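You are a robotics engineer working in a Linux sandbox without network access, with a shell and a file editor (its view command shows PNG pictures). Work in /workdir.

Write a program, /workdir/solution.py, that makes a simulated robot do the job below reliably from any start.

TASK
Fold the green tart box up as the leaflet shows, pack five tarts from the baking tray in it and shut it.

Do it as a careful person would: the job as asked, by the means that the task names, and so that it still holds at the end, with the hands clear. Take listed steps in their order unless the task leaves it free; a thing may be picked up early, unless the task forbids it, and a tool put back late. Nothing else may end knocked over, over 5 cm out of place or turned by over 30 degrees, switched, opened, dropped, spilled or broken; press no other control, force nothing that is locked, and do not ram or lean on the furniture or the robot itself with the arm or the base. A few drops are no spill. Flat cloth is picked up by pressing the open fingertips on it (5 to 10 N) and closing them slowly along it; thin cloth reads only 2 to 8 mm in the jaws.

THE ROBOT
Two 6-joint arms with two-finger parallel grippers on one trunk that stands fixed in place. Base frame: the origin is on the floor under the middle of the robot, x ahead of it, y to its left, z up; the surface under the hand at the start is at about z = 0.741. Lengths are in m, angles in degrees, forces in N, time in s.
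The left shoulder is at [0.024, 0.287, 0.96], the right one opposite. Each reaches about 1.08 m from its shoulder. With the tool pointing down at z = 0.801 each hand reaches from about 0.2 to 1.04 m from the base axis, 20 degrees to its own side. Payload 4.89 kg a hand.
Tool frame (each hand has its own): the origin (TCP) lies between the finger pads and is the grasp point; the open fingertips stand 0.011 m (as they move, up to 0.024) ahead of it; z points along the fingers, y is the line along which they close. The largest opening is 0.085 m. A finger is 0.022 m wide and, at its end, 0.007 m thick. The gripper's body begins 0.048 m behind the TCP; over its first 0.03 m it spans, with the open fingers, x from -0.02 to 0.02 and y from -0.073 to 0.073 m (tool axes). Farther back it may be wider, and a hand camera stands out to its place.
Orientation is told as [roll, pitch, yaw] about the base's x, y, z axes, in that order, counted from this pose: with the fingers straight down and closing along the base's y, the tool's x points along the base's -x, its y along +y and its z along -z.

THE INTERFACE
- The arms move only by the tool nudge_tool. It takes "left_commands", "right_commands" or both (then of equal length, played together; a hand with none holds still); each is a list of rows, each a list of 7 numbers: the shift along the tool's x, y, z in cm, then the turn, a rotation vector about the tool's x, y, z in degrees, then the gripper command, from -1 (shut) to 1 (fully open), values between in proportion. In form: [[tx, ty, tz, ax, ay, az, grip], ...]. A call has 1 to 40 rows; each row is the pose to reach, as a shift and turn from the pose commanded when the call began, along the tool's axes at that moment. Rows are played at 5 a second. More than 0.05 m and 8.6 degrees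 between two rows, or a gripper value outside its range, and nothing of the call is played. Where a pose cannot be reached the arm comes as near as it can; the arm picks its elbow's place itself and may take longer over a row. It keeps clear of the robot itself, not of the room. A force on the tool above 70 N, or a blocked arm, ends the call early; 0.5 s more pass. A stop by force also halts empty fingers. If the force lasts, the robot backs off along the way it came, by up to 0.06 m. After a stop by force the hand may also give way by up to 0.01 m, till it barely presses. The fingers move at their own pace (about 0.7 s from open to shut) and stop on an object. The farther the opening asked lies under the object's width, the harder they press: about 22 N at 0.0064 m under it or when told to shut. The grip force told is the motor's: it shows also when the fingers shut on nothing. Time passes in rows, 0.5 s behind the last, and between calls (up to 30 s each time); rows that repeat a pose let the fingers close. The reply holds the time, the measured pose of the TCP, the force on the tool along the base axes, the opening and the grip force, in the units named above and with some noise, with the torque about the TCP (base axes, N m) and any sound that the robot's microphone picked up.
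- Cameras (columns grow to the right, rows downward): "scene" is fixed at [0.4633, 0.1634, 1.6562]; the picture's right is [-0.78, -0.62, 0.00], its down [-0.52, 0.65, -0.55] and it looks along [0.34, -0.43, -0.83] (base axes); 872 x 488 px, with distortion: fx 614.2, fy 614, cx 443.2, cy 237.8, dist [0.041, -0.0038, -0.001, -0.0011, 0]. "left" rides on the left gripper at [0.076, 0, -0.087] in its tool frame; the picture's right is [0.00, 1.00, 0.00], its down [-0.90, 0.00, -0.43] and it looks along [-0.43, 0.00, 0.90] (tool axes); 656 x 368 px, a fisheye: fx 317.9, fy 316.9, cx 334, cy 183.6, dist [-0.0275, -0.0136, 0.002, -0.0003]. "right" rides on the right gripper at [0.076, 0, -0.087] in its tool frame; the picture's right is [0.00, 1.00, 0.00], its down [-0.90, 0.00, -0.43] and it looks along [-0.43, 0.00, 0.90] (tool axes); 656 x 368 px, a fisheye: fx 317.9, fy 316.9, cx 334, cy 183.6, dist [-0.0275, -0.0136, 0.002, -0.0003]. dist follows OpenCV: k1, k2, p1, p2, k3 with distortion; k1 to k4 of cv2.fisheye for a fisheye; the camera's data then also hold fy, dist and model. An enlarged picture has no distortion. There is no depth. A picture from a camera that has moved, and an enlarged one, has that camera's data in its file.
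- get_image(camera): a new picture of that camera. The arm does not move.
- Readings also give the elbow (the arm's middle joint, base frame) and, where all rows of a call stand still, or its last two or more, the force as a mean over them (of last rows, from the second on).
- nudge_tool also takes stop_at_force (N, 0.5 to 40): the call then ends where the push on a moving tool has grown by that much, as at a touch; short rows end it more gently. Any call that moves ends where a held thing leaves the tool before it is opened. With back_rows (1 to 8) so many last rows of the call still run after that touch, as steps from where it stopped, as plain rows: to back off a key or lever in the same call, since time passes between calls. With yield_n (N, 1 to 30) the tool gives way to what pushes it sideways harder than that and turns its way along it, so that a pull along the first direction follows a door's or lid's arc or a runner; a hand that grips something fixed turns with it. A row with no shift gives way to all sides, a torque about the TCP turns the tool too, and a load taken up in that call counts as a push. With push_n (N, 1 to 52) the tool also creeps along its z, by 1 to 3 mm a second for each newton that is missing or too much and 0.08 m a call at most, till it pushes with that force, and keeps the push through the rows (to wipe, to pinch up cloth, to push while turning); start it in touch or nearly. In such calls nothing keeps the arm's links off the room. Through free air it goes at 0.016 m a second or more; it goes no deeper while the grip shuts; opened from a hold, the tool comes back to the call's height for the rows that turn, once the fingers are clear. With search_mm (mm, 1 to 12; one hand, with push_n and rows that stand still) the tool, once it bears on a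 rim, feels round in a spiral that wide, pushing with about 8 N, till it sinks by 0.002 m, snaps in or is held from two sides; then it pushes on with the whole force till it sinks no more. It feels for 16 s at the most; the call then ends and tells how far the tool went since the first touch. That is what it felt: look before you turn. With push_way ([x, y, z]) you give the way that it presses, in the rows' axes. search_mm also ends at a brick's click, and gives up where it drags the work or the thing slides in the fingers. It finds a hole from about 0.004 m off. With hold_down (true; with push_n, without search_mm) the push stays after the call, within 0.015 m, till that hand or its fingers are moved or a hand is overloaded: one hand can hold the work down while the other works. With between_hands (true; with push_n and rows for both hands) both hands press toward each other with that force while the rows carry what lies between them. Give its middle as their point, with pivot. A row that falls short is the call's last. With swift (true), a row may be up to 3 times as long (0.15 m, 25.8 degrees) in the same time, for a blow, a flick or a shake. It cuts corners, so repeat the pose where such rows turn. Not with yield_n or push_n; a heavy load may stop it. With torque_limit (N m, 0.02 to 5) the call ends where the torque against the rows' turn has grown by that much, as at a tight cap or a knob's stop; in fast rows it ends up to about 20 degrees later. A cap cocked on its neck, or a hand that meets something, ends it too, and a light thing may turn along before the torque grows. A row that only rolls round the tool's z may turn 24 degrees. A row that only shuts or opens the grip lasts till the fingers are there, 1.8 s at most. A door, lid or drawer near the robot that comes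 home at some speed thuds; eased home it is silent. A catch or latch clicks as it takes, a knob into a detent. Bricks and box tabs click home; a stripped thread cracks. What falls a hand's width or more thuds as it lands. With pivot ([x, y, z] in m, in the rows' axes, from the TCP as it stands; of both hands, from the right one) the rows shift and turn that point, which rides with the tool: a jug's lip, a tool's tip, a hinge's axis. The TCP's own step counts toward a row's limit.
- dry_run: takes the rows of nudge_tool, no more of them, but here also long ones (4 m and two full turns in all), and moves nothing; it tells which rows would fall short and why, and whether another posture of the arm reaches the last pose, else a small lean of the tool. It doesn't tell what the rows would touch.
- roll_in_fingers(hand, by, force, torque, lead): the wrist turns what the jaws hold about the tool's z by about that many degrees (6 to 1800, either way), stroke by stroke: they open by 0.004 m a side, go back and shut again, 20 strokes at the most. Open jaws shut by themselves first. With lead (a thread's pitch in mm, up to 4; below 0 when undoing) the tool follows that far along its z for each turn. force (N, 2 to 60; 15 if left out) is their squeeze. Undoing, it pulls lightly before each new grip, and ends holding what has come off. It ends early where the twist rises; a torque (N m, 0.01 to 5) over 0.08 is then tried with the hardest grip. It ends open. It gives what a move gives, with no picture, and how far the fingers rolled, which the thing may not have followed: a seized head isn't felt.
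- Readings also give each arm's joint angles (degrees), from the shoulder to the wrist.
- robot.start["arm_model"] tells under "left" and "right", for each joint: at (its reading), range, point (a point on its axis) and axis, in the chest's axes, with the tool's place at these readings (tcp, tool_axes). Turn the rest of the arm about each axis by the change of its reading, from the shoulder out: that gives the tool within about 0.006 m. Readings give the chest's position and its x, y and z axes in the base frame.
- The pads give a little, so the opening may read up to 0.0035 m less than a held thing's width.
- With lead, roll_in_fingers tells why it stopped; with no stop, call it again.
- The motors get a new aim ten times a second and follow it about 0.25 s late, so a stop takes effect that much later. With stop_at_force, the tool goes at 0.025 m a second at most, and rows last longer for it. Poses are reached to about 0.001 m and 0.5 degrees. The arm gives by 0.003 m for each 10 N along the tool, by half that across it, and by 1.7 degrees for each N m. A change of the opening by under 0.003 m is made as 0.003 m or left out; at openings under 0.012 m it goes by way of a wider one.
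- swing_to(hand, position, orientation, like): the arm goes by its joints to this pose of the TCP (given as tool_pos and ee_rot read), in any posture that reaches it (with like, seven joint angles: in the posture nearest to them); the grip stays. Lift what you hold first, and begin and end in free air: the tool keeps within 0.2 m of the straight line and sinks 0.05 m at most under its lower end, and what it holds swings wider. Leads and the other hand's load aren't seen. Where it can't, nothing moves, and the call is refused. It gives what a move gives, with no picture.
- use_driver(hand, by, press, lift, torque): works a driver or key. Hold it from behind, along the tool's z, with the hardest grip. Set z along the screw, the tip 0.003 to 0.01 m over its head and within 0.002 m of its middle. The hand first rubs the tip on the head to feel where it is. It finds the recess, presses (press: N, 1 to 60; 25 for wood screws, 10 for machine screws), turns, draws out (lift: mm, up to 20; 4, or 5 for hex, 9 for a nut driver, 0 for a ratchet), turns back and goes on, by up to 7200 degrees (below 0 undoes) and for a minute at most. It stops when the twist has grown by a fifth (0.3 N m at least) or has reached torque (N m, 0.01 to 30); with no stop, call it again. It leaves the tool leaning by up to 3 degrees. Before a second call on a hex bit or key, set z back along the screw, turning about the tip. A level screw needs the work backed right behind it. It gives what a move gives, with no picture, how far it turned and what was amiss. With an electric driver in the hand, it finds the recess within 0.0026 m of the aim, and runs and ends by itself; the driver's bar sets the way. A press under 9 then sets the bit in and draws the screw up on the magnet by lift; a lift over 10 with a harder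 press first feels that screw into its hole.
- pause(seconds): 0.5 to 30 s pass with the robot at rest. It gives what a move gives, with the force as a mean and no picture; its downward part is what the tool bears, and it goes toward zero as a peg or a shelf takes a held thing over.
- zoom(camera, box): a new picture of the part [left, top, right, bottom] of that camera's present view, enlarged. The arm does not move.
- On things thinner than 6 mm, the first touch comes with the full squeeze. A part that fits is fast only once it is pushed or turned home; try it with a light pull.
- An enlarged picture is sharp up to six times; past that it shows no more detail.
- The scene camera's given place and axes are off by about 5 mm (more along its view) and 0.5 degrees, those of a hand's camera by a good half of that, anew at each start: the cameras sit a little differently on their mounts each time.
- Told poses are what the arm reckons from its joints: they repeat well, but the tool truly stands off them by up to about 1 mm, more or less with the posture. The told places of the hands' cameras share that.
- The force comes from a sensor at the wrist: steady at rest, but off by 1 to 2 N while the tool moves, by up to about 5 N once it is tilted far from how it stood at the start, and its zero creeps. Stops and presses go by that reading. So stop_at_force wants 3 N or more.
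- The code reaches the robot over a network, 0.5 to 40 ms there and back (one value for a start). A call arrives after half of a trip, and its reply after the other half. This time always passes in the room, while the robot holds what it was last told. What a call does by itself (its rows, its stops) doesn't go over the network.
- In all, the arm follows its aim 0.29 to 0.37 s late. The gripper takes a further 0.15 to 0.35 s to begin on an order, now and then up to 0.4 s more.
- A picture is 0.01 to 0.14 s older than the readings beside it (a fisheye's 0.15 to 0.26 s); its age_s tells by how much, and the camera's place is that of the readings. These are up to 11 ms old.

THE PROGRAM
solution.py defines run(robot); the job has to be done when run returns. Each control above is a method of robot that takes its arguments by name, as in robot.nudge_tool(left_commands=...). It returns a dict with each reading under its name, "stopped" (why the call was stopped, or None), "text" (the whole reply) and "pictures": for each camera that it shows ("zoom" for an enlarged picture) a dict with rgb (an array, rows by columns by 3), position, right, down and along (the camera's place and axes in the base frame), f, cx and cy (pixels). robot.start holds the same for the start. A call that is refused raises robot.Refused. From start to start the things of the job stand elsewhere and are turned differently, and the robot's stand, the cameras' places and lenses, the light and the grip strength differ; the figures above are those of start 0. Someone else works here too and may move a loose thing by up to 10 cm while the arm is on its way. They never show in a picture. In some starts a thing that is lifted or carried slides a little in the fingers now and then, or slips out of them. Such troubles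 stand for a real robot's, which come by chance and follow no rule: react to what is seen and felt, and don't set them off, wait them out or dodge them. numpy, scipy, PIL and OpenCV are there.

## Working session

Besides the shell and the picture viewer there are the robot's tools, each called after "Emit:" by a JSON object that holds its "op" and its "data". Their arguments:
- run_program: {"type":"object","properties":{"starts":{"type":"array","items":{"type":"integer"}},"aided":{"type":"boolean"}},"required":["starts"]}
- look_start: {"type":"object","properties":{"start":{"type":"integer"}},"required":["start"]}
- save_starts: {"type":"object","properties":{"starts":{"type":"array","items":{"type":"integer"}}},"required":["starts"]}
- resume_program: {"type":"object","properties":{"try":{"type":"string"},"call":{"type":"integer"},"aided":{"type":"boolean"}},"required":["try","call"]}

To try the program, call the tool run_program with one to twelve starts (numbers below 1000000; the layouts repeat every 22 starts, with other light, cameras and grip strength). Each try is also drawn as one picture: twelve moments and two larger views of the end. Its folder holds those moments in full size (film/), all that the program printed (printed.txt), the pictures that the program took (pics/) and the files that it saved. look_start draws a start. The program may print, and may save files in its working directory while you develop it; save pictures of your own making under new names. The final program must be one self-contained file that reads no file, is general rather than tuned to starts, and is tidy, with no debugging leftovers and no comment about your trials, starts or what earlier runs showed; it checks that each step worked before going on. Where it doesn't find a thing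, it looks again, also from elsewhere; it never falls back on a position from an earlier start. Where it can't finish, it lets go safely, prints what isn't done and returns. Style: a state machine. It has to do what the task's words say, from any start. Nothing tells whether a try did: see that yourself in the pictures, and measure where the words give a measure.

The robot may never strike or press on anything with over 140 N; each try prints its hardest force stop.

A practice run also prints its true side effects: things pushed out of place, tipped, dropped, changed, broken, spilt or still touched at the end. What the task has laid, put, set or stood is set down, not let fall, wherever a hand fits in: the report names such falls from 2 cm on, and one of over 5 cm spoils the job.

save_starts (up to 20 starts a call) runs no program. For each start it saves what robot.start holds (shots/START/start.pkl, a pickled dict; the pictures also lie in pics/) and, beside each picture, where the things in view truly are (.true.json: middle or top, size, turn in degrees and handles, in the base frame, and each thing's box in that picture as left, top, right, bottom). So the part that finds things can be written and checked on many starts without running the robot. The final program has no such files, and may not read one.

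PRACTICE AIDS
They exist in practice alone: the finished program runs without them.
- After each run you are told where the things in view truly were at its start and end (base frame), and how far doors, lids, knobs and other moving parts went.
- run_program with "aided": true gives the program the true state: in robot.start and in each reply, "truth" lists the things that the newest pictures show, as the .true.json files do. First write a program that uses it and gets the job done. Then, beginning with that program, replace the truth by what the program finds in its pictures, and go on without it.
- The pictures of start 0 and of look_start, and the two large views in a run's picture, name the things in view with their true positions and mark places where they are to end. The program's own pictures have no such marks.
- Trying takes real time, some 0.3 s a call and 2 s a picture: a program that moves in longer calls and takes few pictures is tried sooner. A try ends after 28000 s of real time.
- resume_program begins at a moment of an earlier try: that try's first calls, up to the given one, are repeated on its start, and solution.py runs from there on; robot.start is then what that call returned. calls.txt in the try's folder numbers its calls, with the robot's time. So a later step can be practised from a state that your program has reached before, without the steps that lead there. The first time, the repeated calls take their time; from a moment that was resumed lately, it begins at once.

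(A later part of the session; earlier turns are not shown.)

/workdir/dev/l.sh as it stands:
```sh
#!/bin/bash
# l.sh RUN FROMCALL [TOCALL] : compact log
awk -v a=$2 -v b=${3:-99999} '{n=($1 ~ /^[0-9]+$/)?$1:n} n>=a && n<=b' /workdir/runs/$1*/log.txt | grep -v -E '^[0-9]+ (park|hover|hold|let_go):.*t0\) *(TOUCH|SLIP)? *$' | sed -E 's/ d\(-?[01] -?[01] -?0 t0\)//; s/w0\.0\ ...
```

```bash
cd /workdir; dev/l.sh 059 168
```

```text
168 roll_front_wall:956 L(-2.8 -59.9 24.0) F(-1 3 3) d(-3 1 0 t0) IW57 WT98 FF91 NS90
169 roll_front_wall:958 L(-3.2 -58.4 14.2) F(1 6 9) d(-3 1 0 t0) IW60 FF90
170 roll_front_wall:959 L(-3.3 -59.6 14.0) F(-2 9 8) d(-3 1 0 t0) IW62
171 roll_front_wall:959 L(-3.0 -59.7 14.2) F(-3 17 6) d(-3 1 0 t0)
172 roll_front_wall:959 L(-2.8 -60.1 14.2) F(-2 21 6) d(-3 0 0 t0)
173 roll_front_wall:959 L(-2.9 -60.2 13.9) F(-3 23 2) d(-3 -1 0 t0) IW66 WT94
174 roll_front_wall:959 L(-2.8 -63.9 14.8) F(-2 20 2) d(-3 -1 0 t0) IW82 WT83
175 roll_front_wall:959 L(-2.9 -66.7 15.1) F(-3 20 0) d(-3 -2 0 t0) IW94 WT76
176 roll_front_wall:959 L(-2.6 -69.5 15.2) F(-2 17 -2) d(-3 -2 0 t0) IW103 WT71
177 roll_front_wall:959 L(-2.6 -73.6 15.6) F(-2 17 -5) d(-3 -2 0 t0) IW109
178 roll_front_wall:959 L(-2.7 -73.9 15.6) F(-3 21 -8) d(-2 -2 0 t0)
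179 roll_front_wall:959 L(-2.8 -73.7 15.7) F(-2 26 -10) d(-2 -3 1 t0)
180 roll_front_wall:959 L(-2.6 -73.7 16.0) F(-1 29 -11) d(-2 -5 1 t0)
181 roll_front_wall:959 L(-2.6 -73.6 16.1) F(0 33 -15) d(-2 -6 1 t0)
182 roll_front_wall:959 L(-2.6 -73.7 16.3) F(1 35 -17) d(-1 -8 2 t0)
183 roll_front_wall:959 L(-2.7 -73.6 18.7) F(2 37 -17) d(-1 -9 2 t1) FS90
184 roll_front_wall:959 L(-2.8 -73.3 19.1) F(2 39 -18) d(-1 -10 2 t1)
185 roll_front_wall:961 L(-5.4 -38.4 111.6) F(0 0 0) d(-2 -8 2 t0) WT75 IW104
186 roll_front_wall:964 L(-6.8 -72.9 121.8) F(1 0 0) d(-2 -8 2 t0)
  LOOK 188 (674 -261 180.6) err(0.5 -0.1 0.4|-0.2) w1.1% ag82/192 NF80/90 FF80/90 NB60/80 IW100/104
189 roll_front_wall:967 L(-6.3 -89.0 66.9) F(0 1 0)
190 roll_front_wall:968 L(-6.0 -88.1 55.7) F(0 -1 2) WT80 IW99 TOUCH click, click
191 roll_front_wall:972 L(-6.0 -89.1 105.4) F(0 0 -0)
192 roll_front_wall:973 R(2.5 32.4 48.5)w39.2/0.0 F(0 0 -0) d(1 4 0 t0) SLIP
193 roll_front_wall:973 R(0.3 33.2 78.6)w39.2/0.1 F(1 0 -0) d(1 4 0 t0)
  LOOK 196 (673 -264 180.8) err(0.8 -0.2 0.4|-0.2) w0.1% ag340/380 NB60/80 WT90/80 IW90/99
===== fold_lid 196 t=395 IW99 WT80 FB79 NB80 FF90 FW90 NF90 NS90 FS90
  LOOK 199 (673 -265 180.7) err(0.0 0.5 0.4|-0.3) w1.8% ag271/307 NB60/80 WT90/80 IW90/99
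200 take_lid:1021 L(-0.5 -88.0 25.8)w40.0/0.1 F(1 0 -0)
201 clasp:699 L(-1.2 -89.0 23.8)w9.7/40.4 F(1 0 0)
202 take_lid:1024 R(1.1 339.4 251.0)w60.1/0.1 F(1 0 1)
203 take_lid:1025 L(-0.8 -91.3 24.2)w9.7/39.6 F(0 0 0) d(1 -10 0 t29)
204 take_lid:1027 R(0.7 259.8 191.9)w60.1/0.0 F(0 0 -0) d(1 -10 0 t30) LID-2
205 take_lid:1029 R(0.8 256.4 197.2)w60.1/0.0 F(0 0 -1) d(1 -10 0 t30)
206 clasp:699 R(0.7 251.6 194.2)w2.8/34.4 F(0 0 -1) d(1 -10 0 t30) LID0
207 take_lid:1032 L(-1.2 -89.3 25.8)w9.7/40.4 F(0 3 -1) R(0.5 270.7 94.7)w3.2/34.5 F(0 -3 -0) d(1 2 0 t1) FL2 LID19
208 take_lid:1037 L(-0.1 -92.4 26.9)w40.5/0.1 F(0 1 -0) d(1 4 0 t1)
209 take_lid:1038 L(-0.3 -92.2 107.3)w40.5/0.1 F(1 0 -0) d(1 4 0 t1)
210 hover:631 L(-0.2 45.6 100.3) F(0 0 -0) d(1 4 0 t1) BW11
  LOOK 212 (672 -267 181.0) err(0.7 -2.2 -1.6|0.3) w1.3% ag231/380 NB60/80 WT92/81 IW90/98 BW14/11
213 bear_down:641 L(0.6 48.3 17.5) F(0 0 0) d(-1 2 0 t1)
214 bear_down:642 L(0.4 48.4 5.0) F(-1 0 2) d(-1 3 0 t0) BW13 TOUCH
215 bear_down:645 L(0.8 48.2 4.1) F(5 -4 21) d(-1 3 0 t0)
  LOOK 217 (672 -271 180.9) err(1.3 0.9 0.4|0.1) w0.2% ag147/334 NB60/80 WT90/81 IW90/98 BW16/13 LID16/20
218 raise_back_wall:1046 R(0.1 231.7 145.3)w3.2/34.7 F(-3 -8 -4) d(-2 3 -1 t0) BW36 NB84 FB84 LID13
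219 raise_back_wall:1046 R(0.3 173.2 185.0)w3.2/34.8 F(-4 -5 -8) d(-2 4 -1 t0) BW57 NB87 FB87
220 raise_back_wall:1046 R(0.3 105.6 201.7)w3.2/34.8 F(-5 0 -10) d(-2 4 -1 t0) BW76 NB88 FB88 LID14
221 raise_back_wall:1046 R(2.8 55.3 200.0)w3.2/34.7 F(-7 3 -20) d(-2 2 0 t1) BW90 NB90 FB90
222 raise_back_wall:1048 R(0.8 105.3 206.2)w3.2/34.0 F(-5 -3 -24) d(-1 3 0 t1) BW78 LID9
223 raise_back_wall:1050 R(0.9 107.4 206.5)w3.2/34.9 F(-5 -4 -23) d(-1 3 0 t1)
224 raise_back_wall:1052 L(1.7 90.2 95.5) F(0 -1 -0) d(-1 12 0 t4) FL0 LID12 BW74
225 fold_wing:1077 L(101.2 136.2 166.1) F(4 -2 2) d(1 11 1 t4) LID14 BW73
226 fold_wing:1078 L(94.2 81.7 165.3) F(2 4 -1) d(-4 4 -2 t4) FL1 NW78 BW71
227 fold_wing:1079 L(54.2 82.8 165.2) F(0 -3 -1) d(0 13 1 t4) FL0 NW161
228 fold_wing:1080 L(149.1 32.2 207.1) F(-3 0 -1) d(3 11 0 t4) NW94
229 fold_wing:1081 L(186.8 -56.0 268.1) F(-3 0 -1) d(4 11 0 t4)
230 fold_wings:1061 R(-3.0 103.0 209.1)w2.8/34.9 F(0 0 -1) d(3 9 1 t2)
231 fold_wings:1061 R(-5.0 102.2 209.1)w2.8/34.8 F(0 1 -1) d(6 10 0 t2)
232 fold_wings:1061 R(-5.3 103.8 208.6)w2.8/35.2 F(1 1 -2) d(7 8 1 t2)
233 fold_wing:1077 L(-110.0 142.7 167.8) F(-2 2 -0) d(8 7 0 t2)
234 fold_wing:1078 L(-102.7 86.8 165.2) F(-2 3 0) d(15 1 3 t2) FWG76
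235 fold_wing:1079 L(-60.6 87.0 165.1) F(-1 -4 1) d(9 9 0 t2) FWG163
236 fold_wing:1080 L(-158.4 37.0 206.5) F(3 0 -0) d(6 8 0 t2) FWG95
237 fold_wing:1081 L(-197.1 -49.9 268.7) F(2 -1 -0) d(6 8 0 t2)
238 fold_wings:1063 L(-318.7 -116.2 260.1) F(1 1 -0) d(6 7 0 t2)
239 fold_wings:1066 R(-6.2 104.0 209.3)w2.8/34.3 F(0 0 -1) d(7 8 1 t2)
240 fold_wings:1066 R(-5.1 102.4 210.2)w2.8/35.0 F(-1 0 -1) d(5 10 0 t2)
241 fold_wings:1066 R(-3.8 102.5 209.4)w2.8/34.4 F(-1 1 -1) d(4 10 1 t2)
242 fold_flap:1088 R(-0.3 149.4 235.2)w9.9/0.2 F(0 0 -2) d(1 -37 1 t8) FL3 LID11 BW59
243 clasp:699 R(-0.7 108.7 235.3)w3.2/18.5 F(0 1 -1) d(1 3 0 t6) LID14 BW68
244 fold_flap:1092 R(-0.0 293.5 87.8)w3.2/17.5 F(-1 1 0) d(1 2 0 t15) FL114 BW26 FB82 NB82
SHORT right [ 1.8 -3.3  6.7] [-8.9, 39.8, 0.0, 104.1, 155.9, 139.2, -15.8] []
245 fold_flap:1094 R(-1.3 189.5 209.4)w2.8/17.8 F(-2 1 -2) d(1 -13 0 t2) FL59 LID10 BW55 FB86 NB86
246 fold_flap:1095 R(0.3 185.9 213.9)w60.1/0.0 F(-1 1 -2) d(1 -13 0 t0) LID7 BW37 FB84 NB84
247 fold_flap:1096 R(-0.6 139.7 279.0)w59.6/0.1 F(-1 0 -2) d(1 -13 0 t0)
  LOOK 250 (671 -278 181.2) err(-0.4 -0.1 0.4|0.2) w0.1% ag328/365 NB60/84 FB80/84 WT90/81 IW90/98 FL56/60
===== pack_tarts 250 t=532 IW98 WT81 FB84 NB84 FF90 FW90 BW37 LID7 NF90 NS89 FS89 NW94 FWG95 FL60
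251 pack_tart:1124 L(-136.5 -179.0 90.4)w84.8/0.0 F(0 0 1)
253 pack_tart:1129 L(-136.8 -178.3 41.6)w62.0/0.1 F(0 0 -0)
254 pack_tart:1130 L(-136.7 -177.8 13.3)w62.0/0.1 F(0 0 -0)
255 pack_tart:1132 L(-137.5 -177.9 13.9)w43.5/1.5 F(0 1 0) SLIP
256 pack_tart:1135 L(-36.0 48.0 23.6)w43.5/1.1 F(-1 1 -1)
257 pack_tart:1136 L(-36.1 47.9 18.6)w43.5/2.3 F(0 0 0) TOUCH
258 pack_tart:1137 L(-29.3 47.4 18.7)w56.8/0.2 F(0 0 -1) d(-6 1 1 t0)
259 pack_tart:1138 L(-29.5 47.6 78.1)w56.8/0.1 F(0 0 -1) d(-6 1 1 t0)
  LOOK 262 (678 -278 181.9) err(-0.4 -0.2 0.4|-0.1) w2.7% ag320/358 NB60/84 FB80/84 WT90/81 IW90/98 FL54/59
263 pack_tart:1124 L(-95.2 -271.8 88.6)w82.7/0.1 F(0 0 1)
265 pack_tart:1129 L(-94.4 -273.7 42.2)w62.0/0.0 F(0 0 -1)
266 pack_tart:1130 L(-93.8 -273.7 13.9)w62.0/0.0 F(0 0 -0)
267 pack_tart:1132 L(-94.3 -273.2 13.8)w44.4/3.2 F(0 0 0)
268 pack_tart:1135 L(34.6 48.1 23.6)w44.4/3.5 F(0 0 -0)
269 pack_tart:1136 L(33.9 48.4 17.1)w44.4/3.8 F(-1 0 -0) TOUCH
270 pack_tart:1137 L(28.1 48.7 17.7)w57.5/0.1 F(-1 1 0) d(6 -1 0 t0)
271 pack_tart:1138 L(28.2 48.8 77.6)w57.5/0.1 F(-1 0 -1) d(6 -1 0 t0)
  LOOK 274 (678 -278 181.9) err(-6.4 0.7 0.4|-0.1) w7.8% ag115/351 NB60/84 FB80/84 WT90/81 IW90/98 FL54/59
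>> pack_tarts: the box is not seen
>> Not done: pack tarts, shut lid
===== end 276 t=592 IW98 WT81 FB84 NB84 FF90 FW90 BW36 LID7 NF90 NS89 FS89 NW94 FWG95 FL59
>> calls 276 real 407 IW98 WT81 FB84 NB84 FF90 FW90 BW36 LID7 NF90 NS89 FS89 NW94 FWG95 FL59
```

```bash
cd /workdir && ls && wc -l src/*.py dev/*.py
```

```text
__pycache__
dev
pics
runs
shots
solution.py
src
start0
  210 src/1_core.py
  139 src/2_box.py
  211 src/3_vision.py
  164 src/4_job.py
  462 src/5_steps.py
  199 dev/base.py
   37 dev/cam.py
   12 dev/e.py
   28 dev/e_close.py
   43 dev/e_lid.py
   30 dev/e_upto_fw.py
   96 dev/hook.py
   20 dev/lib.py
   21 dev/look.py
   13 dev/mont.py
   12 dev/top.py
 1697 total
```

```bash
cd /workdir && cat src/1_core.py src/2_box.py
```

```text
"""Fold the green tart box as its leaflet shows, pack five tarts in it and shut it.

Lengths are in mm, angles in degrees, forces in N. Most moves are written in the
box's own frame: its origin lies on the table under the middle of the base, X points
to the near side (toward the robot), Y to the lid, Z up.
"""
from collections import Counter, namedtuple

import cv2
import numpy as np
from scipy.ndimage import map_coordinates
from scipy.spatial.transform import Rotation

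LEFT, RIGHT, SCENE = 'left', 'right', 'scene'
X, Y, Z = np.eye(3)


class Setback(Exception):
    """A step did not go as planned: let go, look again and carry on from what is seen."""


# ---------------------------------------------------------------- geometry

def sin(angle):
    return np.sin(np.radians(angle))


def cos(angle):
    return np.cos(np.radians(angle))


def unit(vector):
    return np.asarray(vector, float) / np.linalg.norm(vector)


def bearing(vector):
    return np.degrees(np.arctan2(vector[1], vector[0]))


def wrapped(angle):
    return (angle + 180) % 360 - 180


def turn(axis, angle):
    return Rotation.from_rotvec(unit(axis) * angle, degrees=True).as_matrix()


def tool(along, camera):
    """Tool axes with the fingers along one direction and the camera toward another."""
    z = unit(along)
    y = unit(np.cross(z, camera))
    return np.stack([np.cross(y, z), y, z], axis=1)


def leaning(tilt, toward, camera):
    """Tool axes with the fingers tilted from straight down toward a level direction."""
    return tool(sin(tilt) * unit(toward) - cos(tilt) * Z, camera)


# ---------------------------------------------------------------- hands

Pose = namedtuple('Pose', 'at axes opening')

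OPEN = 85.0
PAD = 6.5            # a finger's thickness at its tip
FINGER = 12.3        # and farther up
HALF_WIDTH = 11.0    # half of a finger's width
TOOL_DOWN = np.diag([-1.0, 1.0, -1.0])


def tip_length(opening):
    """How far the fingertips stand ahead of the TCP."""
    return np.sqrt(57.15 ** 2 - (opening / 2 - 5.2) ** 2) - 33.0


def tip_pose(point, axes, opening=0.0, contact=(0, 0, 0)):
    """The pose that brings a contact (tool axes, from between the fingertips) to a point."""
    return Pose(point - axes @ (contact + tip_length(opening) * Z), axes, opening)


def shifted(pose, shift):
    return pose._replace(at=pose.at + shift)


def opened(pose, opening):
    return pose._replace(opening=opening)


def between(start, poses, step, swing):
    """The poses, with enough others between them to keep every row short."""
    path = []
    for goal in poses:
        spin = Rotation.from_matrix(start.axes.T @ goal.axes).as_rotvec(degrees=True)
        way = goal.at - start.at
        count = int(np.ceil(max(np.linalg.norm(way) / step, np.linalg.norm(spin) / swing, 1)))
        for share in np.arange(1, count + 1) / count:
            axes = start.axes @ Rotation.from_rotvec(spin * share, degrees=True).as_matrix()
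            opening = start.opening + share * (goal.opening - start.opening)
            path.append(Pose(start.at + share * way, axes, opening))
        start = goal
    return path


class Hands:
    """Moves the two hands through poses given in the base frame."""

    def __init__(self, robot):
        self.robot, self.reply = robot, robot.start
        self.aim = {hand: self.pose(hand) for hand in (LEFT, RIGHT)}
        self.tare = {hand: np.zeros(3) for hand in (LEFT, RIGHT)}
        self.clicks = 0

    def pose(self, hand):
        angles = self.reply[f'{hand}_ee_rot']
        axes = Rotation.from_euler('xyz', angles, degrees=True).as_matrix() @ TOOL_DOWN
        return Pose(1000 * np.array(self.reply[f'{hand}_tool_pos']), axes,
                    1000 * self.reply[f'{hand}_opening'])

    def tip(self, hand, contact=(0, 0, 0)):
        at, axes, opening = self.pose(hand)
        return at + axes @ (contact + tip_length(opening) * Z)

    def force(self, hand):
        """The force on the tool, counted from its last rest in free air."""
        reading = self.reply.get(f'{hand}_mean force', self.reply[f'{hand}_ft_force'])
        return np.array(reading) - self.tare[hand]

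    def squeeze(self, hand):
        return self.reply[f'{hand}_grasp_force']

    def sync(self, hand):
        self.aim[hand] = opened(self.pose(hand), self.aim[hand].opening)

    def wait(self, seconds):
        self.reply = self.robot.pause(seconds=seconds)

    def rows(self, hand, path):
        at, axes, _ = self.aim[hand]
        return [np.r_[axes.T @ (pose.at - at) / 10,
                      Rotation.from_matrix(axes.T @ pose.axes).as_rotvec(degrees=True),
                      np.clip(2 * pose.opening / OPEN - 1, -1, 1)].tolist() for pose in path]

    def play(self, paths, **options):
        """Play one path a hand, row by row. Returns None, 'touch' or 'slip'."""
        for first in range(0, max(map(len, paths.values())), 40):
            parts = {hand: path[first:first + 40] for hand, path in paths.items()}
            rows = {f'{hand}_commands': self.rows(hand, part) for hand, part in parts.items()}
            self.reply = self.robot.nudge_tool(**rows, **options)
            self.clicks += str(self.reply.get('heard', '')).count('click')
            stopped = self.reply['stopped']
            for hand, part in parts.items():
                self.aim[hand] = part[-1]
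                give = 0.6 * np.linalg.norm(self.force(hand))
                short = np.linalg.norm(self.pose(hand).at - part[-1].at) - give
                if stopped or 'push_n' in options:
                    self.sync(hand)
                elif short > 4:
                    self.fell_short(hand, short)
            if stopped and 'as was asked' in stopped:
                return 'touch'
            if stopped and 'held thing' in stopped:
                return 'slip'
            if stopped:
                raise Setback(f'a move was stopped: {stopped}')
        return None

    def fell_short(self, hand, distance):
        self.sync(hand)
        if distance > 30:
            raise Setback(f'the {hand} hand fell {distance:.0f} mm short of its aim')

    def move(self, hand, poses, step=40, swing=8, **options):
        return self.play({hand: between(self.aim[hand], poses, step, swing)}, **options)

    def travel(self, **ways):
        """Move empty hands to places in free air, and take the forces there as zero."""
        for _ in range(3):
            paths = {hand: between(self.aim[hand], poses, 40, 8) for hand, poses in ways.items()}
            count = max(map(len, paths.values())) + 2
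            if not self.play({hand: path + path[-1:] * (count - len(path))
                              for hand, path in paths.items()}):
                break
        for hand in ways:
            self.sync(hand)
            self.tare[hand] = self.tare[hand] + self.force(hand)

    def touch(self, hand, pose, force=4, step=2):
        """Creep toward a pose; tell whether something was met on the way."""
        return self.move(hand, [pose] * 2, step, stop_at_force=force) == 'touch'

    def press(self, hand, force, poses=None, keep=True, **options):
        """Bear straight down with a force, standing still or along some poses."""
        down = (self.aim[hand].axes.T @ -Z).tolist()
        return self.move(hand, poses or [self.aim[hand]] * 5, push_n=force, push_way=down,
                         hold_down=keep, **options)

    def set_opening(self, hand, opening):
        self.move(hand, [opened(self.aim[hand], opening)] * 4)

    def withdraw(self, hand, distance, way=Z):
        """Leave a contact in a straight line."""
        goal = shifted(self.aim[hand], distance * way)
        for _ in range(3):
            rows = self.rows(hand, between(self.aim[hand], [goal] * 3, 20, 8))
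            self.reply = self.robot.nudge_tool(**{f'{hand}_commands': rows})
            self.sync(hand)
            if not self.reply['stopped']:
                break


# ---------------------------------------------------------------- the box

Panel = namedtuple('Panel', 'parent hinge outward corners')

CARD = 3.0
HALF_X, HALF_Y = 86.5, 91.5     # from the middle of the base to its creases
WALL = 51.0                     # the height of sides and walls
EAR_Y, EAR = 88.2, 59.0         # where an ear is hinged, and its length
LID, LID_HALF = 173.0, 81.7
WING = 42.3                     # the depth of the lid's wings and flap
SIDES = {'near': 1, 'far': -1}


def cut_blank():
    """The panels of the flat blank, each after the panel that it is hinged to."""
    def strip(parent, start, end, half, end_half=None):
        end_half = end_half or half
        corners = [(-half, start), (half, start), (end_half, end), (-end_half, end)]
        return Panel(parent, start * Y, np.sign(end) * Y, np.array(corners))

    lid_start = HALF_Y + WALL
    panels = {
        'base': strip(None, -HALF_Y, HALF_Y, HALF_X),
        'front wall': strip('base', -HALF_Y, -142.5, HALF_X),
        'wall top': strip('front wall', -142.5, -149.3, 83),
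        'inner wall': strip('wall top', -149.3, -199.8, 83, 80),
        'back wall': strip('base', HALF_Y, lid_start, HALF_X),
        'lid': strip('back wall', lid_start, lid_start + LID, LID_HALF),
        'flap': strip('lid', lid_start + LID, lid_start + LID + WING, 76, 65),
    }
    side = [(HALF_X, -EAR_Y), (HALF_X + WALL, -EAR_Y), (HALF_X + WALL, EAR_Y), (HALF_X, EAR_Y)]
    ear = [(90, EAR_Y), (135.5, EAR_Y), (135.5, 127), (125, EAR_Y + EAR), (90, EAR_Y + EAR)]
    wing = [(LID_HALF, 150), (107, 165), (LID_HALF + WING, 196), (LID_HALF + WING, 291),
            (LID_HALF, 307)]
    for name, sx in SIDES.items():
        panels[f'{name} side'] = Panel('base', sx * HALF_X * X, sx * X, np.array(side) * (sx, 1))
        panels[f'{name} wing'] = Panel('lid', sx * LID_HALF * X, sx * X, np.array(wing) * (sx, 1))
        for end, sy in (('front', -1), ('back', 1)):
            panels[f'{name} {end} ear'] = Panel(f'{name} side', sy * EAR_Y * Y, sy * Y,
                                                np.array(ear) * (sx, sy))
    return panels


def rim_points(corners, spacing=9.0):
    """Points round a panel, in the middle of the card's thickness."""
    sides = zip(corners, np.roll(corners, -1, axis=0))
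    rim = np.vstack([np.linspace(a, b, int(np.linalg.norm(b - a) / spacing) + 1, endpoint=False)
                     for a, b in sides])
    return np.c_[rim, np.full(len(rim), CARD / 2)]


PANELS = cut_blank()
RIMS = {name: rim_points(panel.corners) for name, panel in PANELS.items()}


class Frame:
    """A level frame on the table."""

    def __init__(self, origin, yaw):
        self.origin, self.yaw, self.axes = np.array(origin, float), yaw, turn(Z, yaw)

    def world(self, points):
        return self.origin + np.asarray(points, float) @ self.axes.T

    def local(self, points):
        return (points - self.origin) @ self.axes

    def pose(self, point, axes, opening=0.0, contact=(0, 0, 0)):
        return tip_pose(self.world(point), self.axes @ axes, opening, contact)

    def beside(self, x=0.0, y=0.0, yaw=0.0):
        return Frame(self.world((x, y, 0)), self.yaw + yaw)


class Box(Frame):
    """Where the box stands ('x', 'y', 'z', 'yaw') and how far each panel is folded."""

    def __init__(self, values):
        self.values = {**dict.fromkeys(PANELS, 0.0), **values}
        super().__init__([self.values[name] for name in 'xyz'], self.values['yaw'])

    def __getitem__(self, name):
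        return self.values[name]

    def having(self, values):
        return Box({**self.values, **values})

    def placed(self, frame):
        return self.having({'x': frame.origin[0], 'y': frame.origin[1], 'yaw': frame.yaw})

    def panels(self):
        """Each panel's rim and normal, in the base frame."""
        folds = {}
        for name, panel in PANELS.items():
            axes, origin = folds.get(panel.parent, (self.axes, self.origin))
            fold = turn(np.cross(panel.outward, Z), self[name])
            hinge = panel.hinge + CARD / 2 * Z
            folds[name] = axes @ fold, origin + axes @ (hinge - fold @ hinge)
        return [(RIMS[name] @ axes.T + origin, axes[:, 2]) for name, (axes, origin) in folds.items()]

    def rim(self):
        return np.vstack([rim for rim, _ in self.panels()])


def shut_fingers():
    """Points on the outside of the shut fingers, in tool axes from their tip."""
    blocks = ((HALF_WIDTH, PAD, 0, 37.5), (8.5, FINGER, 6.5, 37.5), (14, 14, 37.5, 60))
    return np.array([point for x, y, low, high in blocks for z in np.arange(low, high, 1.5)
                     for share in np.linspace(-1, 1, 7) for sign in (-1, 1)
                     for point in ((share * x, sign * y, -z), (sign * x, share * y, -z))])


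class Crease:
    """A spot on a panel's hinge, in some frame. The panel folds from outward to inward."""

    FINGERS = shut_fingers()

    def __init__(self, frame, spot, outward, inward, length, half_span):
        self.frame, self.spot = frame, np.array(spot, float)
        self.outward, self.inward = outward, inward
        self.length, self.half_span = length, half_span

    def along(self, angle):
        return cos(angle) * self.outward + sin(angle) * self.inward

    def back(self, angle, radius):
        """A point on the back of the panel."""
        return self.spot + radius * self.along(angle) + CARD / 2 * self.along(angle - 90)

    def push(self, angle, radius, axes):
        """The pose in which the shut fingers just touch the back of the panel."""
        tip, normal = radius * self.along(angle), self.along(angle + 90)
        points = tip + self.FINGERS @ axes.T
        over = ((points @ self.along(angle) < self.length)
                & (np.abs(points @ np.cross(self.outward, self.inward)) < self.half_span))
        depth = (points[over] @ normal).max() + CARD / 2
        return self.frame.pose(self.spot + tip - depth * normal, axes)
```

```bash
cd /workdir && cat src/3_vision.py
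```

```text
# ---------------------------------------------------------------- seeing

TART_RADIUS, TART_HEIGHT = 25.0, 22.0
TRAY_FLOOR = 4.0
MOUNT_ERROR = {LEFT: (3.0, 0.3), RIGHT: (3.0, 0.3), SCENE: (7.0, 0.5)}


def sample(image, pixels, order=1):
    """An image's values at some pixels; zero outside it."""
    return map_coordinates(image, [pixels[..., 1], pixels[..., 0]], order=order)


class View:
    """One picture, sorted by colour, and the camera that took it."""

    def __init__(self, camera, picture, mount):
        self.camera, self.picture, self.mount = camera, picture, mount
        self.position = 1000 * np.array(picture['position'])
        self.axes = np.stack([picture['right'], picture['down'], picture['along']], axis=1)
        rgb = cv2.GaussianBlur(np.asarray(picture['rgb'], np.float32), (0, 0), 0.7)
        red, green, blue = cv2.split(rgb)
        self.green = green - np.maximum(red, blue)
        self.warmth = (red - blue) / (red + blue + 20)
        self.redness = (red - green) / (red + green + 20)
        card = self.green > 0.14 * green + 3
        backdrop = ~card & (rgb.max(axis=2) > 62)
        wood = (self.warmth > 0.17) & (self.green < 0)
        self.card, self.backdrop, self.wood = np.float32([card, backdrop, wood])

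    def project(self, points):
        local = (points - self.position) @ self.axes - self.mount[:3]
        local = local @ Rotation.from_rotvec(self.mount[3:], degrees=True).as_matrix()
        x, y, z = np.moveaxis(local, -1, 0)
        lens, k = self.picture, self.picture.get('dist', np.zeros(5))
        if lens.get('model') == 'fisheye':
            radius = np.hypot(x, y) + 1e-9
            angle = np.minimum(np.arctan2(radius, z), 1.7)
            scale = angle * np.polyval([k[3], k[2], k[1], k[0], 1], angle ** 2) / radius
            u, v = x * scale, y * scale
        else:
            x, y = np.clip([x, y] / np.maximum(z, 1), -1.5, 1.5)
            square = x * x + y * y
            scale = np.polyval([k[4], k[1], k[0], 1], square)
            u = x * scale + 2 * k[2] * x * y + k[3] * (square + 2 * x * x)
            v = y * scale + 2 * k[3] * x * y + k[2] * (square + 2 * y * y)
        return np.stack([lens['f'] * u + lens['cx'],
                         lens.get('fy', lens['f']) * v + lens['cy']], axis=-1)

    def clear_of_fingers(self, pixels):
        """Whether pixels of a hand's camera lie above where its fingers can show."""
        return pixels[..., 1] < self.picture['cy'] + 32

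    def faces(self, box):
        """The rims of the panels' faces that are turned to the camera, and what they cover.

        Only the faces are green; the card's cut edges are brown.
        """
        mask, rims = np.zeros(self.card.shape, np.uint8), []
        for rim, normal in box.panels():
            side = np.sign(normal @ (self.position - rim[0]))
            rims.append(self.project(rim + side * CARD / 2 * normal))
            cv2.fillPoly(mask, [np.int32(16 * rims[-1])], 1, shift=4)
        return rims, mask

    def outline(self, box):
        """The rim points that bound the box in this view: index, pixel, outward normal."""
        rims, mask = self.faces(box)
        pixels = np.vstack(rims)
        along = np.vstack([np.roll(rim, -1, axis=0) - np.roll(rim, 1, axis=0) for rim in rims])
        normal = along[:, ::-1] * (1, -1) / (np.linalg.norm(along, axis=1)[:, None] + 1e-9)
        ahead, behind = (sum(sample(mask, pixels + way * far * normal, 0) for far in (2, 4, 6))
                         for way in (1, -1))
        normal[ahead > behind] *= -1
        inside = np.all((pixels > 7) & (pixels < np.array(mask.shape[::-1]) - 8), axis=1)
        index = np.flatnonzero(inside & ((ahead == 0) != (behind == 0)))
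        return index, pixels[index], normal[index]

    def edges(self, box, reach):
        """Where the card's edge shows near the outline: index, normal, offset along it."""
        index, pixels, normal = self.outline(box)
        steps = np.arange(-reach - 3, reach + 3.1, 0.5)
        line = pixels[:, None] + steps[:, None] * normal[:, None]
        green, steps = sample(self.green, line), steps[6:-6]
        drop = np.maximum(green[:, 4:-8] - green[:, 8:-4], 0)
        valid = sample(self.card, line[:, :-12], 0) * sample(self.backdrop, line[:, 12:], 0)
        merit = drop * valid * (1 - 0.5 * np.abs(steps) / reach)
        weight = drop ** 2 * (np.abs(steps - steps[merit.argmax(axis=1)][:, None]) <= 1.5) + 1e-9
        offset = weight @ steps / weight.sum(axis=1)
        found = merit.max(axis=1) > 6
        return index[found], normal[found], offset[found]


def is_there(box, views):
    """Whether card shows where the box is thought to be, and hardly any bare table."""
    masks = [cv2.erode(view.faces(box)[1], np.ones((5, 5))) for view in views]
    card = sum((mask * view.card).sum() for mask, view in zip(masks, views))
    wood = sum((mask * view.wood).sum() for mask, view in zip(masks, views))
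    return card > 5000 and wood < 0.04 * card


def search(box, views, reach, swing, step):
    """The shift and turn of the box, on a grid, that covers most card and least table."""
    spots = box.local(np.vstack([rim.mean(axis=0) + share * (rim[first::10] - rim.mean(axis=0))
                                 for rim, _ in box.panels()
                                 for first, share in ((0, 0.85), (5, 0.5))]))
    shifts = np.array([(x, y, 0) for x in np.arange(-reach[0], reach[0] + 1, step)
                       for y in np.arange(-reach[1], reach[1] + 1, step)])
    best = []
    for yaw in box.yaw + np.arange(-swing, swing + 1, step / 2):
        points = Frame(box.origin, yaw).world(spots) + shifts[:, None]
        score = sum(sample(view.card - view.wood, view.project(points), 0).sum(axis=1)
                    for view in views)
        best.append((score.max(), yaw, score.argmax()))
    _, yaw, index = max(best)
    return box.placed(Frame(box.origin + shifts[index], yaw))


def fit(box, views, spread, calibrate=False, reaches=(16, 10, 6, 4, 3)):
    """Fit the values named in spread (with how far each may be off) to the card's edges.

    With calibrate, how the cameras sit on their mounts is fitted too.
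    """
    names = list(spread)
    mounts = {view.camera: view.mount for view in views} if calibrate else {}
    knobs = [(camera, i) for camera in mounts for i in range(6)]
    sigma = np.array([*spread.values(), *(MOUNT_ERROR[camera][i // 3] for camera, i in knobs)])
    total = np.array([0.0] * len(names) + [mounts[camera][i] for camera, i in knobs])
    for reach in reaches:
        points = box.rim()
        varied = [box.having({name: box[name] + 0.1}).rim() for name in names]
        slopes, offsets = [], []
        for view in views:
            index, normal, offset = view.edges(box, reach)
            moved = [view.project(other[index]) for other in varied]
            for camera, i in knobs:
                mounts[camera][i] += 0.1
                moved.append(view.project(points[index]))
                mounts[camera][i] -= 0.1
            slopes.append(np.sum((moved - view.project(points[index])) * normal, axis=2).T / 0.1)
            offsets.append(offset)
        slopes, offsets = np.vstack(slopes), np.concatenate(offsets)
        change = np.zeros(len(sigma))
        for _ in range(5):
            weight = 1 / (1 + ((offsets - slopes @ change) / (reach / 3)) ** 2) ** 2
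            change = np.linalg.solve(slopes.T * weight @ slopes + np.diag(sigma ** -2.0),
                                     slopes.T * weight @ offsets - total / sigma ** 2)
        total += change
        box = box.having({name: box[name] + step for name, step in zip(names, change)})
        for (camera, i), step in zip(knobs, change[len(names):]):
            mounts[camera][i] += step
    return box


def scan(box, views, name, angles):
    """The box with a panel at whichever of some angles agrees best with the pictures."""
    def merit(angle):
        trial = box.having({name: angle})
        cover = sum((view.faces(trial)[1] * (view.card - view.backdrop)).sum() for view in views)
        return cover - 2 * abs(angle - box[name])

    return box.having({name: max(angles, key=merit)})


def find_table_edge(views, box):
    """A frame on the table's near edge beside the box, its X pointing off the table."""
    along, across = np.arange(-400, 401, 8), np.arange(40, 340)
    grid = across[:, None, None] * X + along[:, None] * Y
    best = []
    for yaw in np.arange(168, 192.1, 0.5):
        frame = Frame(box.origin, yaw)
        score = 0
        for view in views:
            pixels = view.project(frame.world(grid))
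            warmth, clear = sample(view.warmth, pixels), sample(view.backdrop, pixels, 0)
            score += ((warmth[:-8] - warmth[8:]) * clear[:-8] * clear[8:]).sum(axis=1)
        best.append((score.max(), yaw, across[score.argmax() + 4]))
    score, yaw, distance = max(best)
    if score < 8:
        raise Setback("the table's edge is not seen")
    return Frame(box.origin, yaw).beside(x=distance)


def find_clutter(view, frame):
    """Points of the table in front of the box, in a frame, that the tray or the like covers."""
    grid = np.arange(-170, 90, 2)[:, None, None] * X + np.arange(-480, -90, 2)[:, None] * Y
    pixels = view.project(frame.world(grid))
    grey = sample(view.backdrop * (1 - view.wood), pixels, 0) * view.clear_of_fingers(pixels)
    return grid[cv2.morphologyEx(np.uint8(grey), cv2.MORPH_OPEN, np.ones((4, 4))) > 0]


def find_tarts(view, middle, reach):
    """The tarts within reach of a point on the table: round patches redder than all about them."""
    shifts = np.arange(-reach - 40, reach + 41, 1.0)
    grid = middle + shifts[:, None, None] * X + shifts[:, None] * Y
    pixels = view.project(grid + (TRAY_FLOOR + TART_HEIGHT) * Z)
    redness = cv2.GaussianBlur(sample(view.redness * view.wood, pixels), (0, 0), 2.5)

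    def ring(radius):
        return np.array([np.roll(redness, (round(radius * cos(a)), round(radius * sin(a))), (0, 1))
                         for a in range(0, 360, 30)])

    score = np.sort((ring(12) + ring(19)) / 2 - ring(32), axis=0)[2, 40:-40, 40:-40]
    rim = np.minimum(ring(21) - ring(29), 0.12).mean(axis=0)[40:-40, 40:-40]
    grid, tarts = grid[40:-40, 40:-40], []
    while score.max() > 0.035:
        apart = np.linalg.norm(grid - grid.reshape(-1, 3)[score.argmax()], axis=2)
        tarts.append(grid.reshape(-1, 3)[np.argmax(rim * (apart < 10))])
        score[apart < 1.7 * TART_RADIUS] = 0
    return tarts
```

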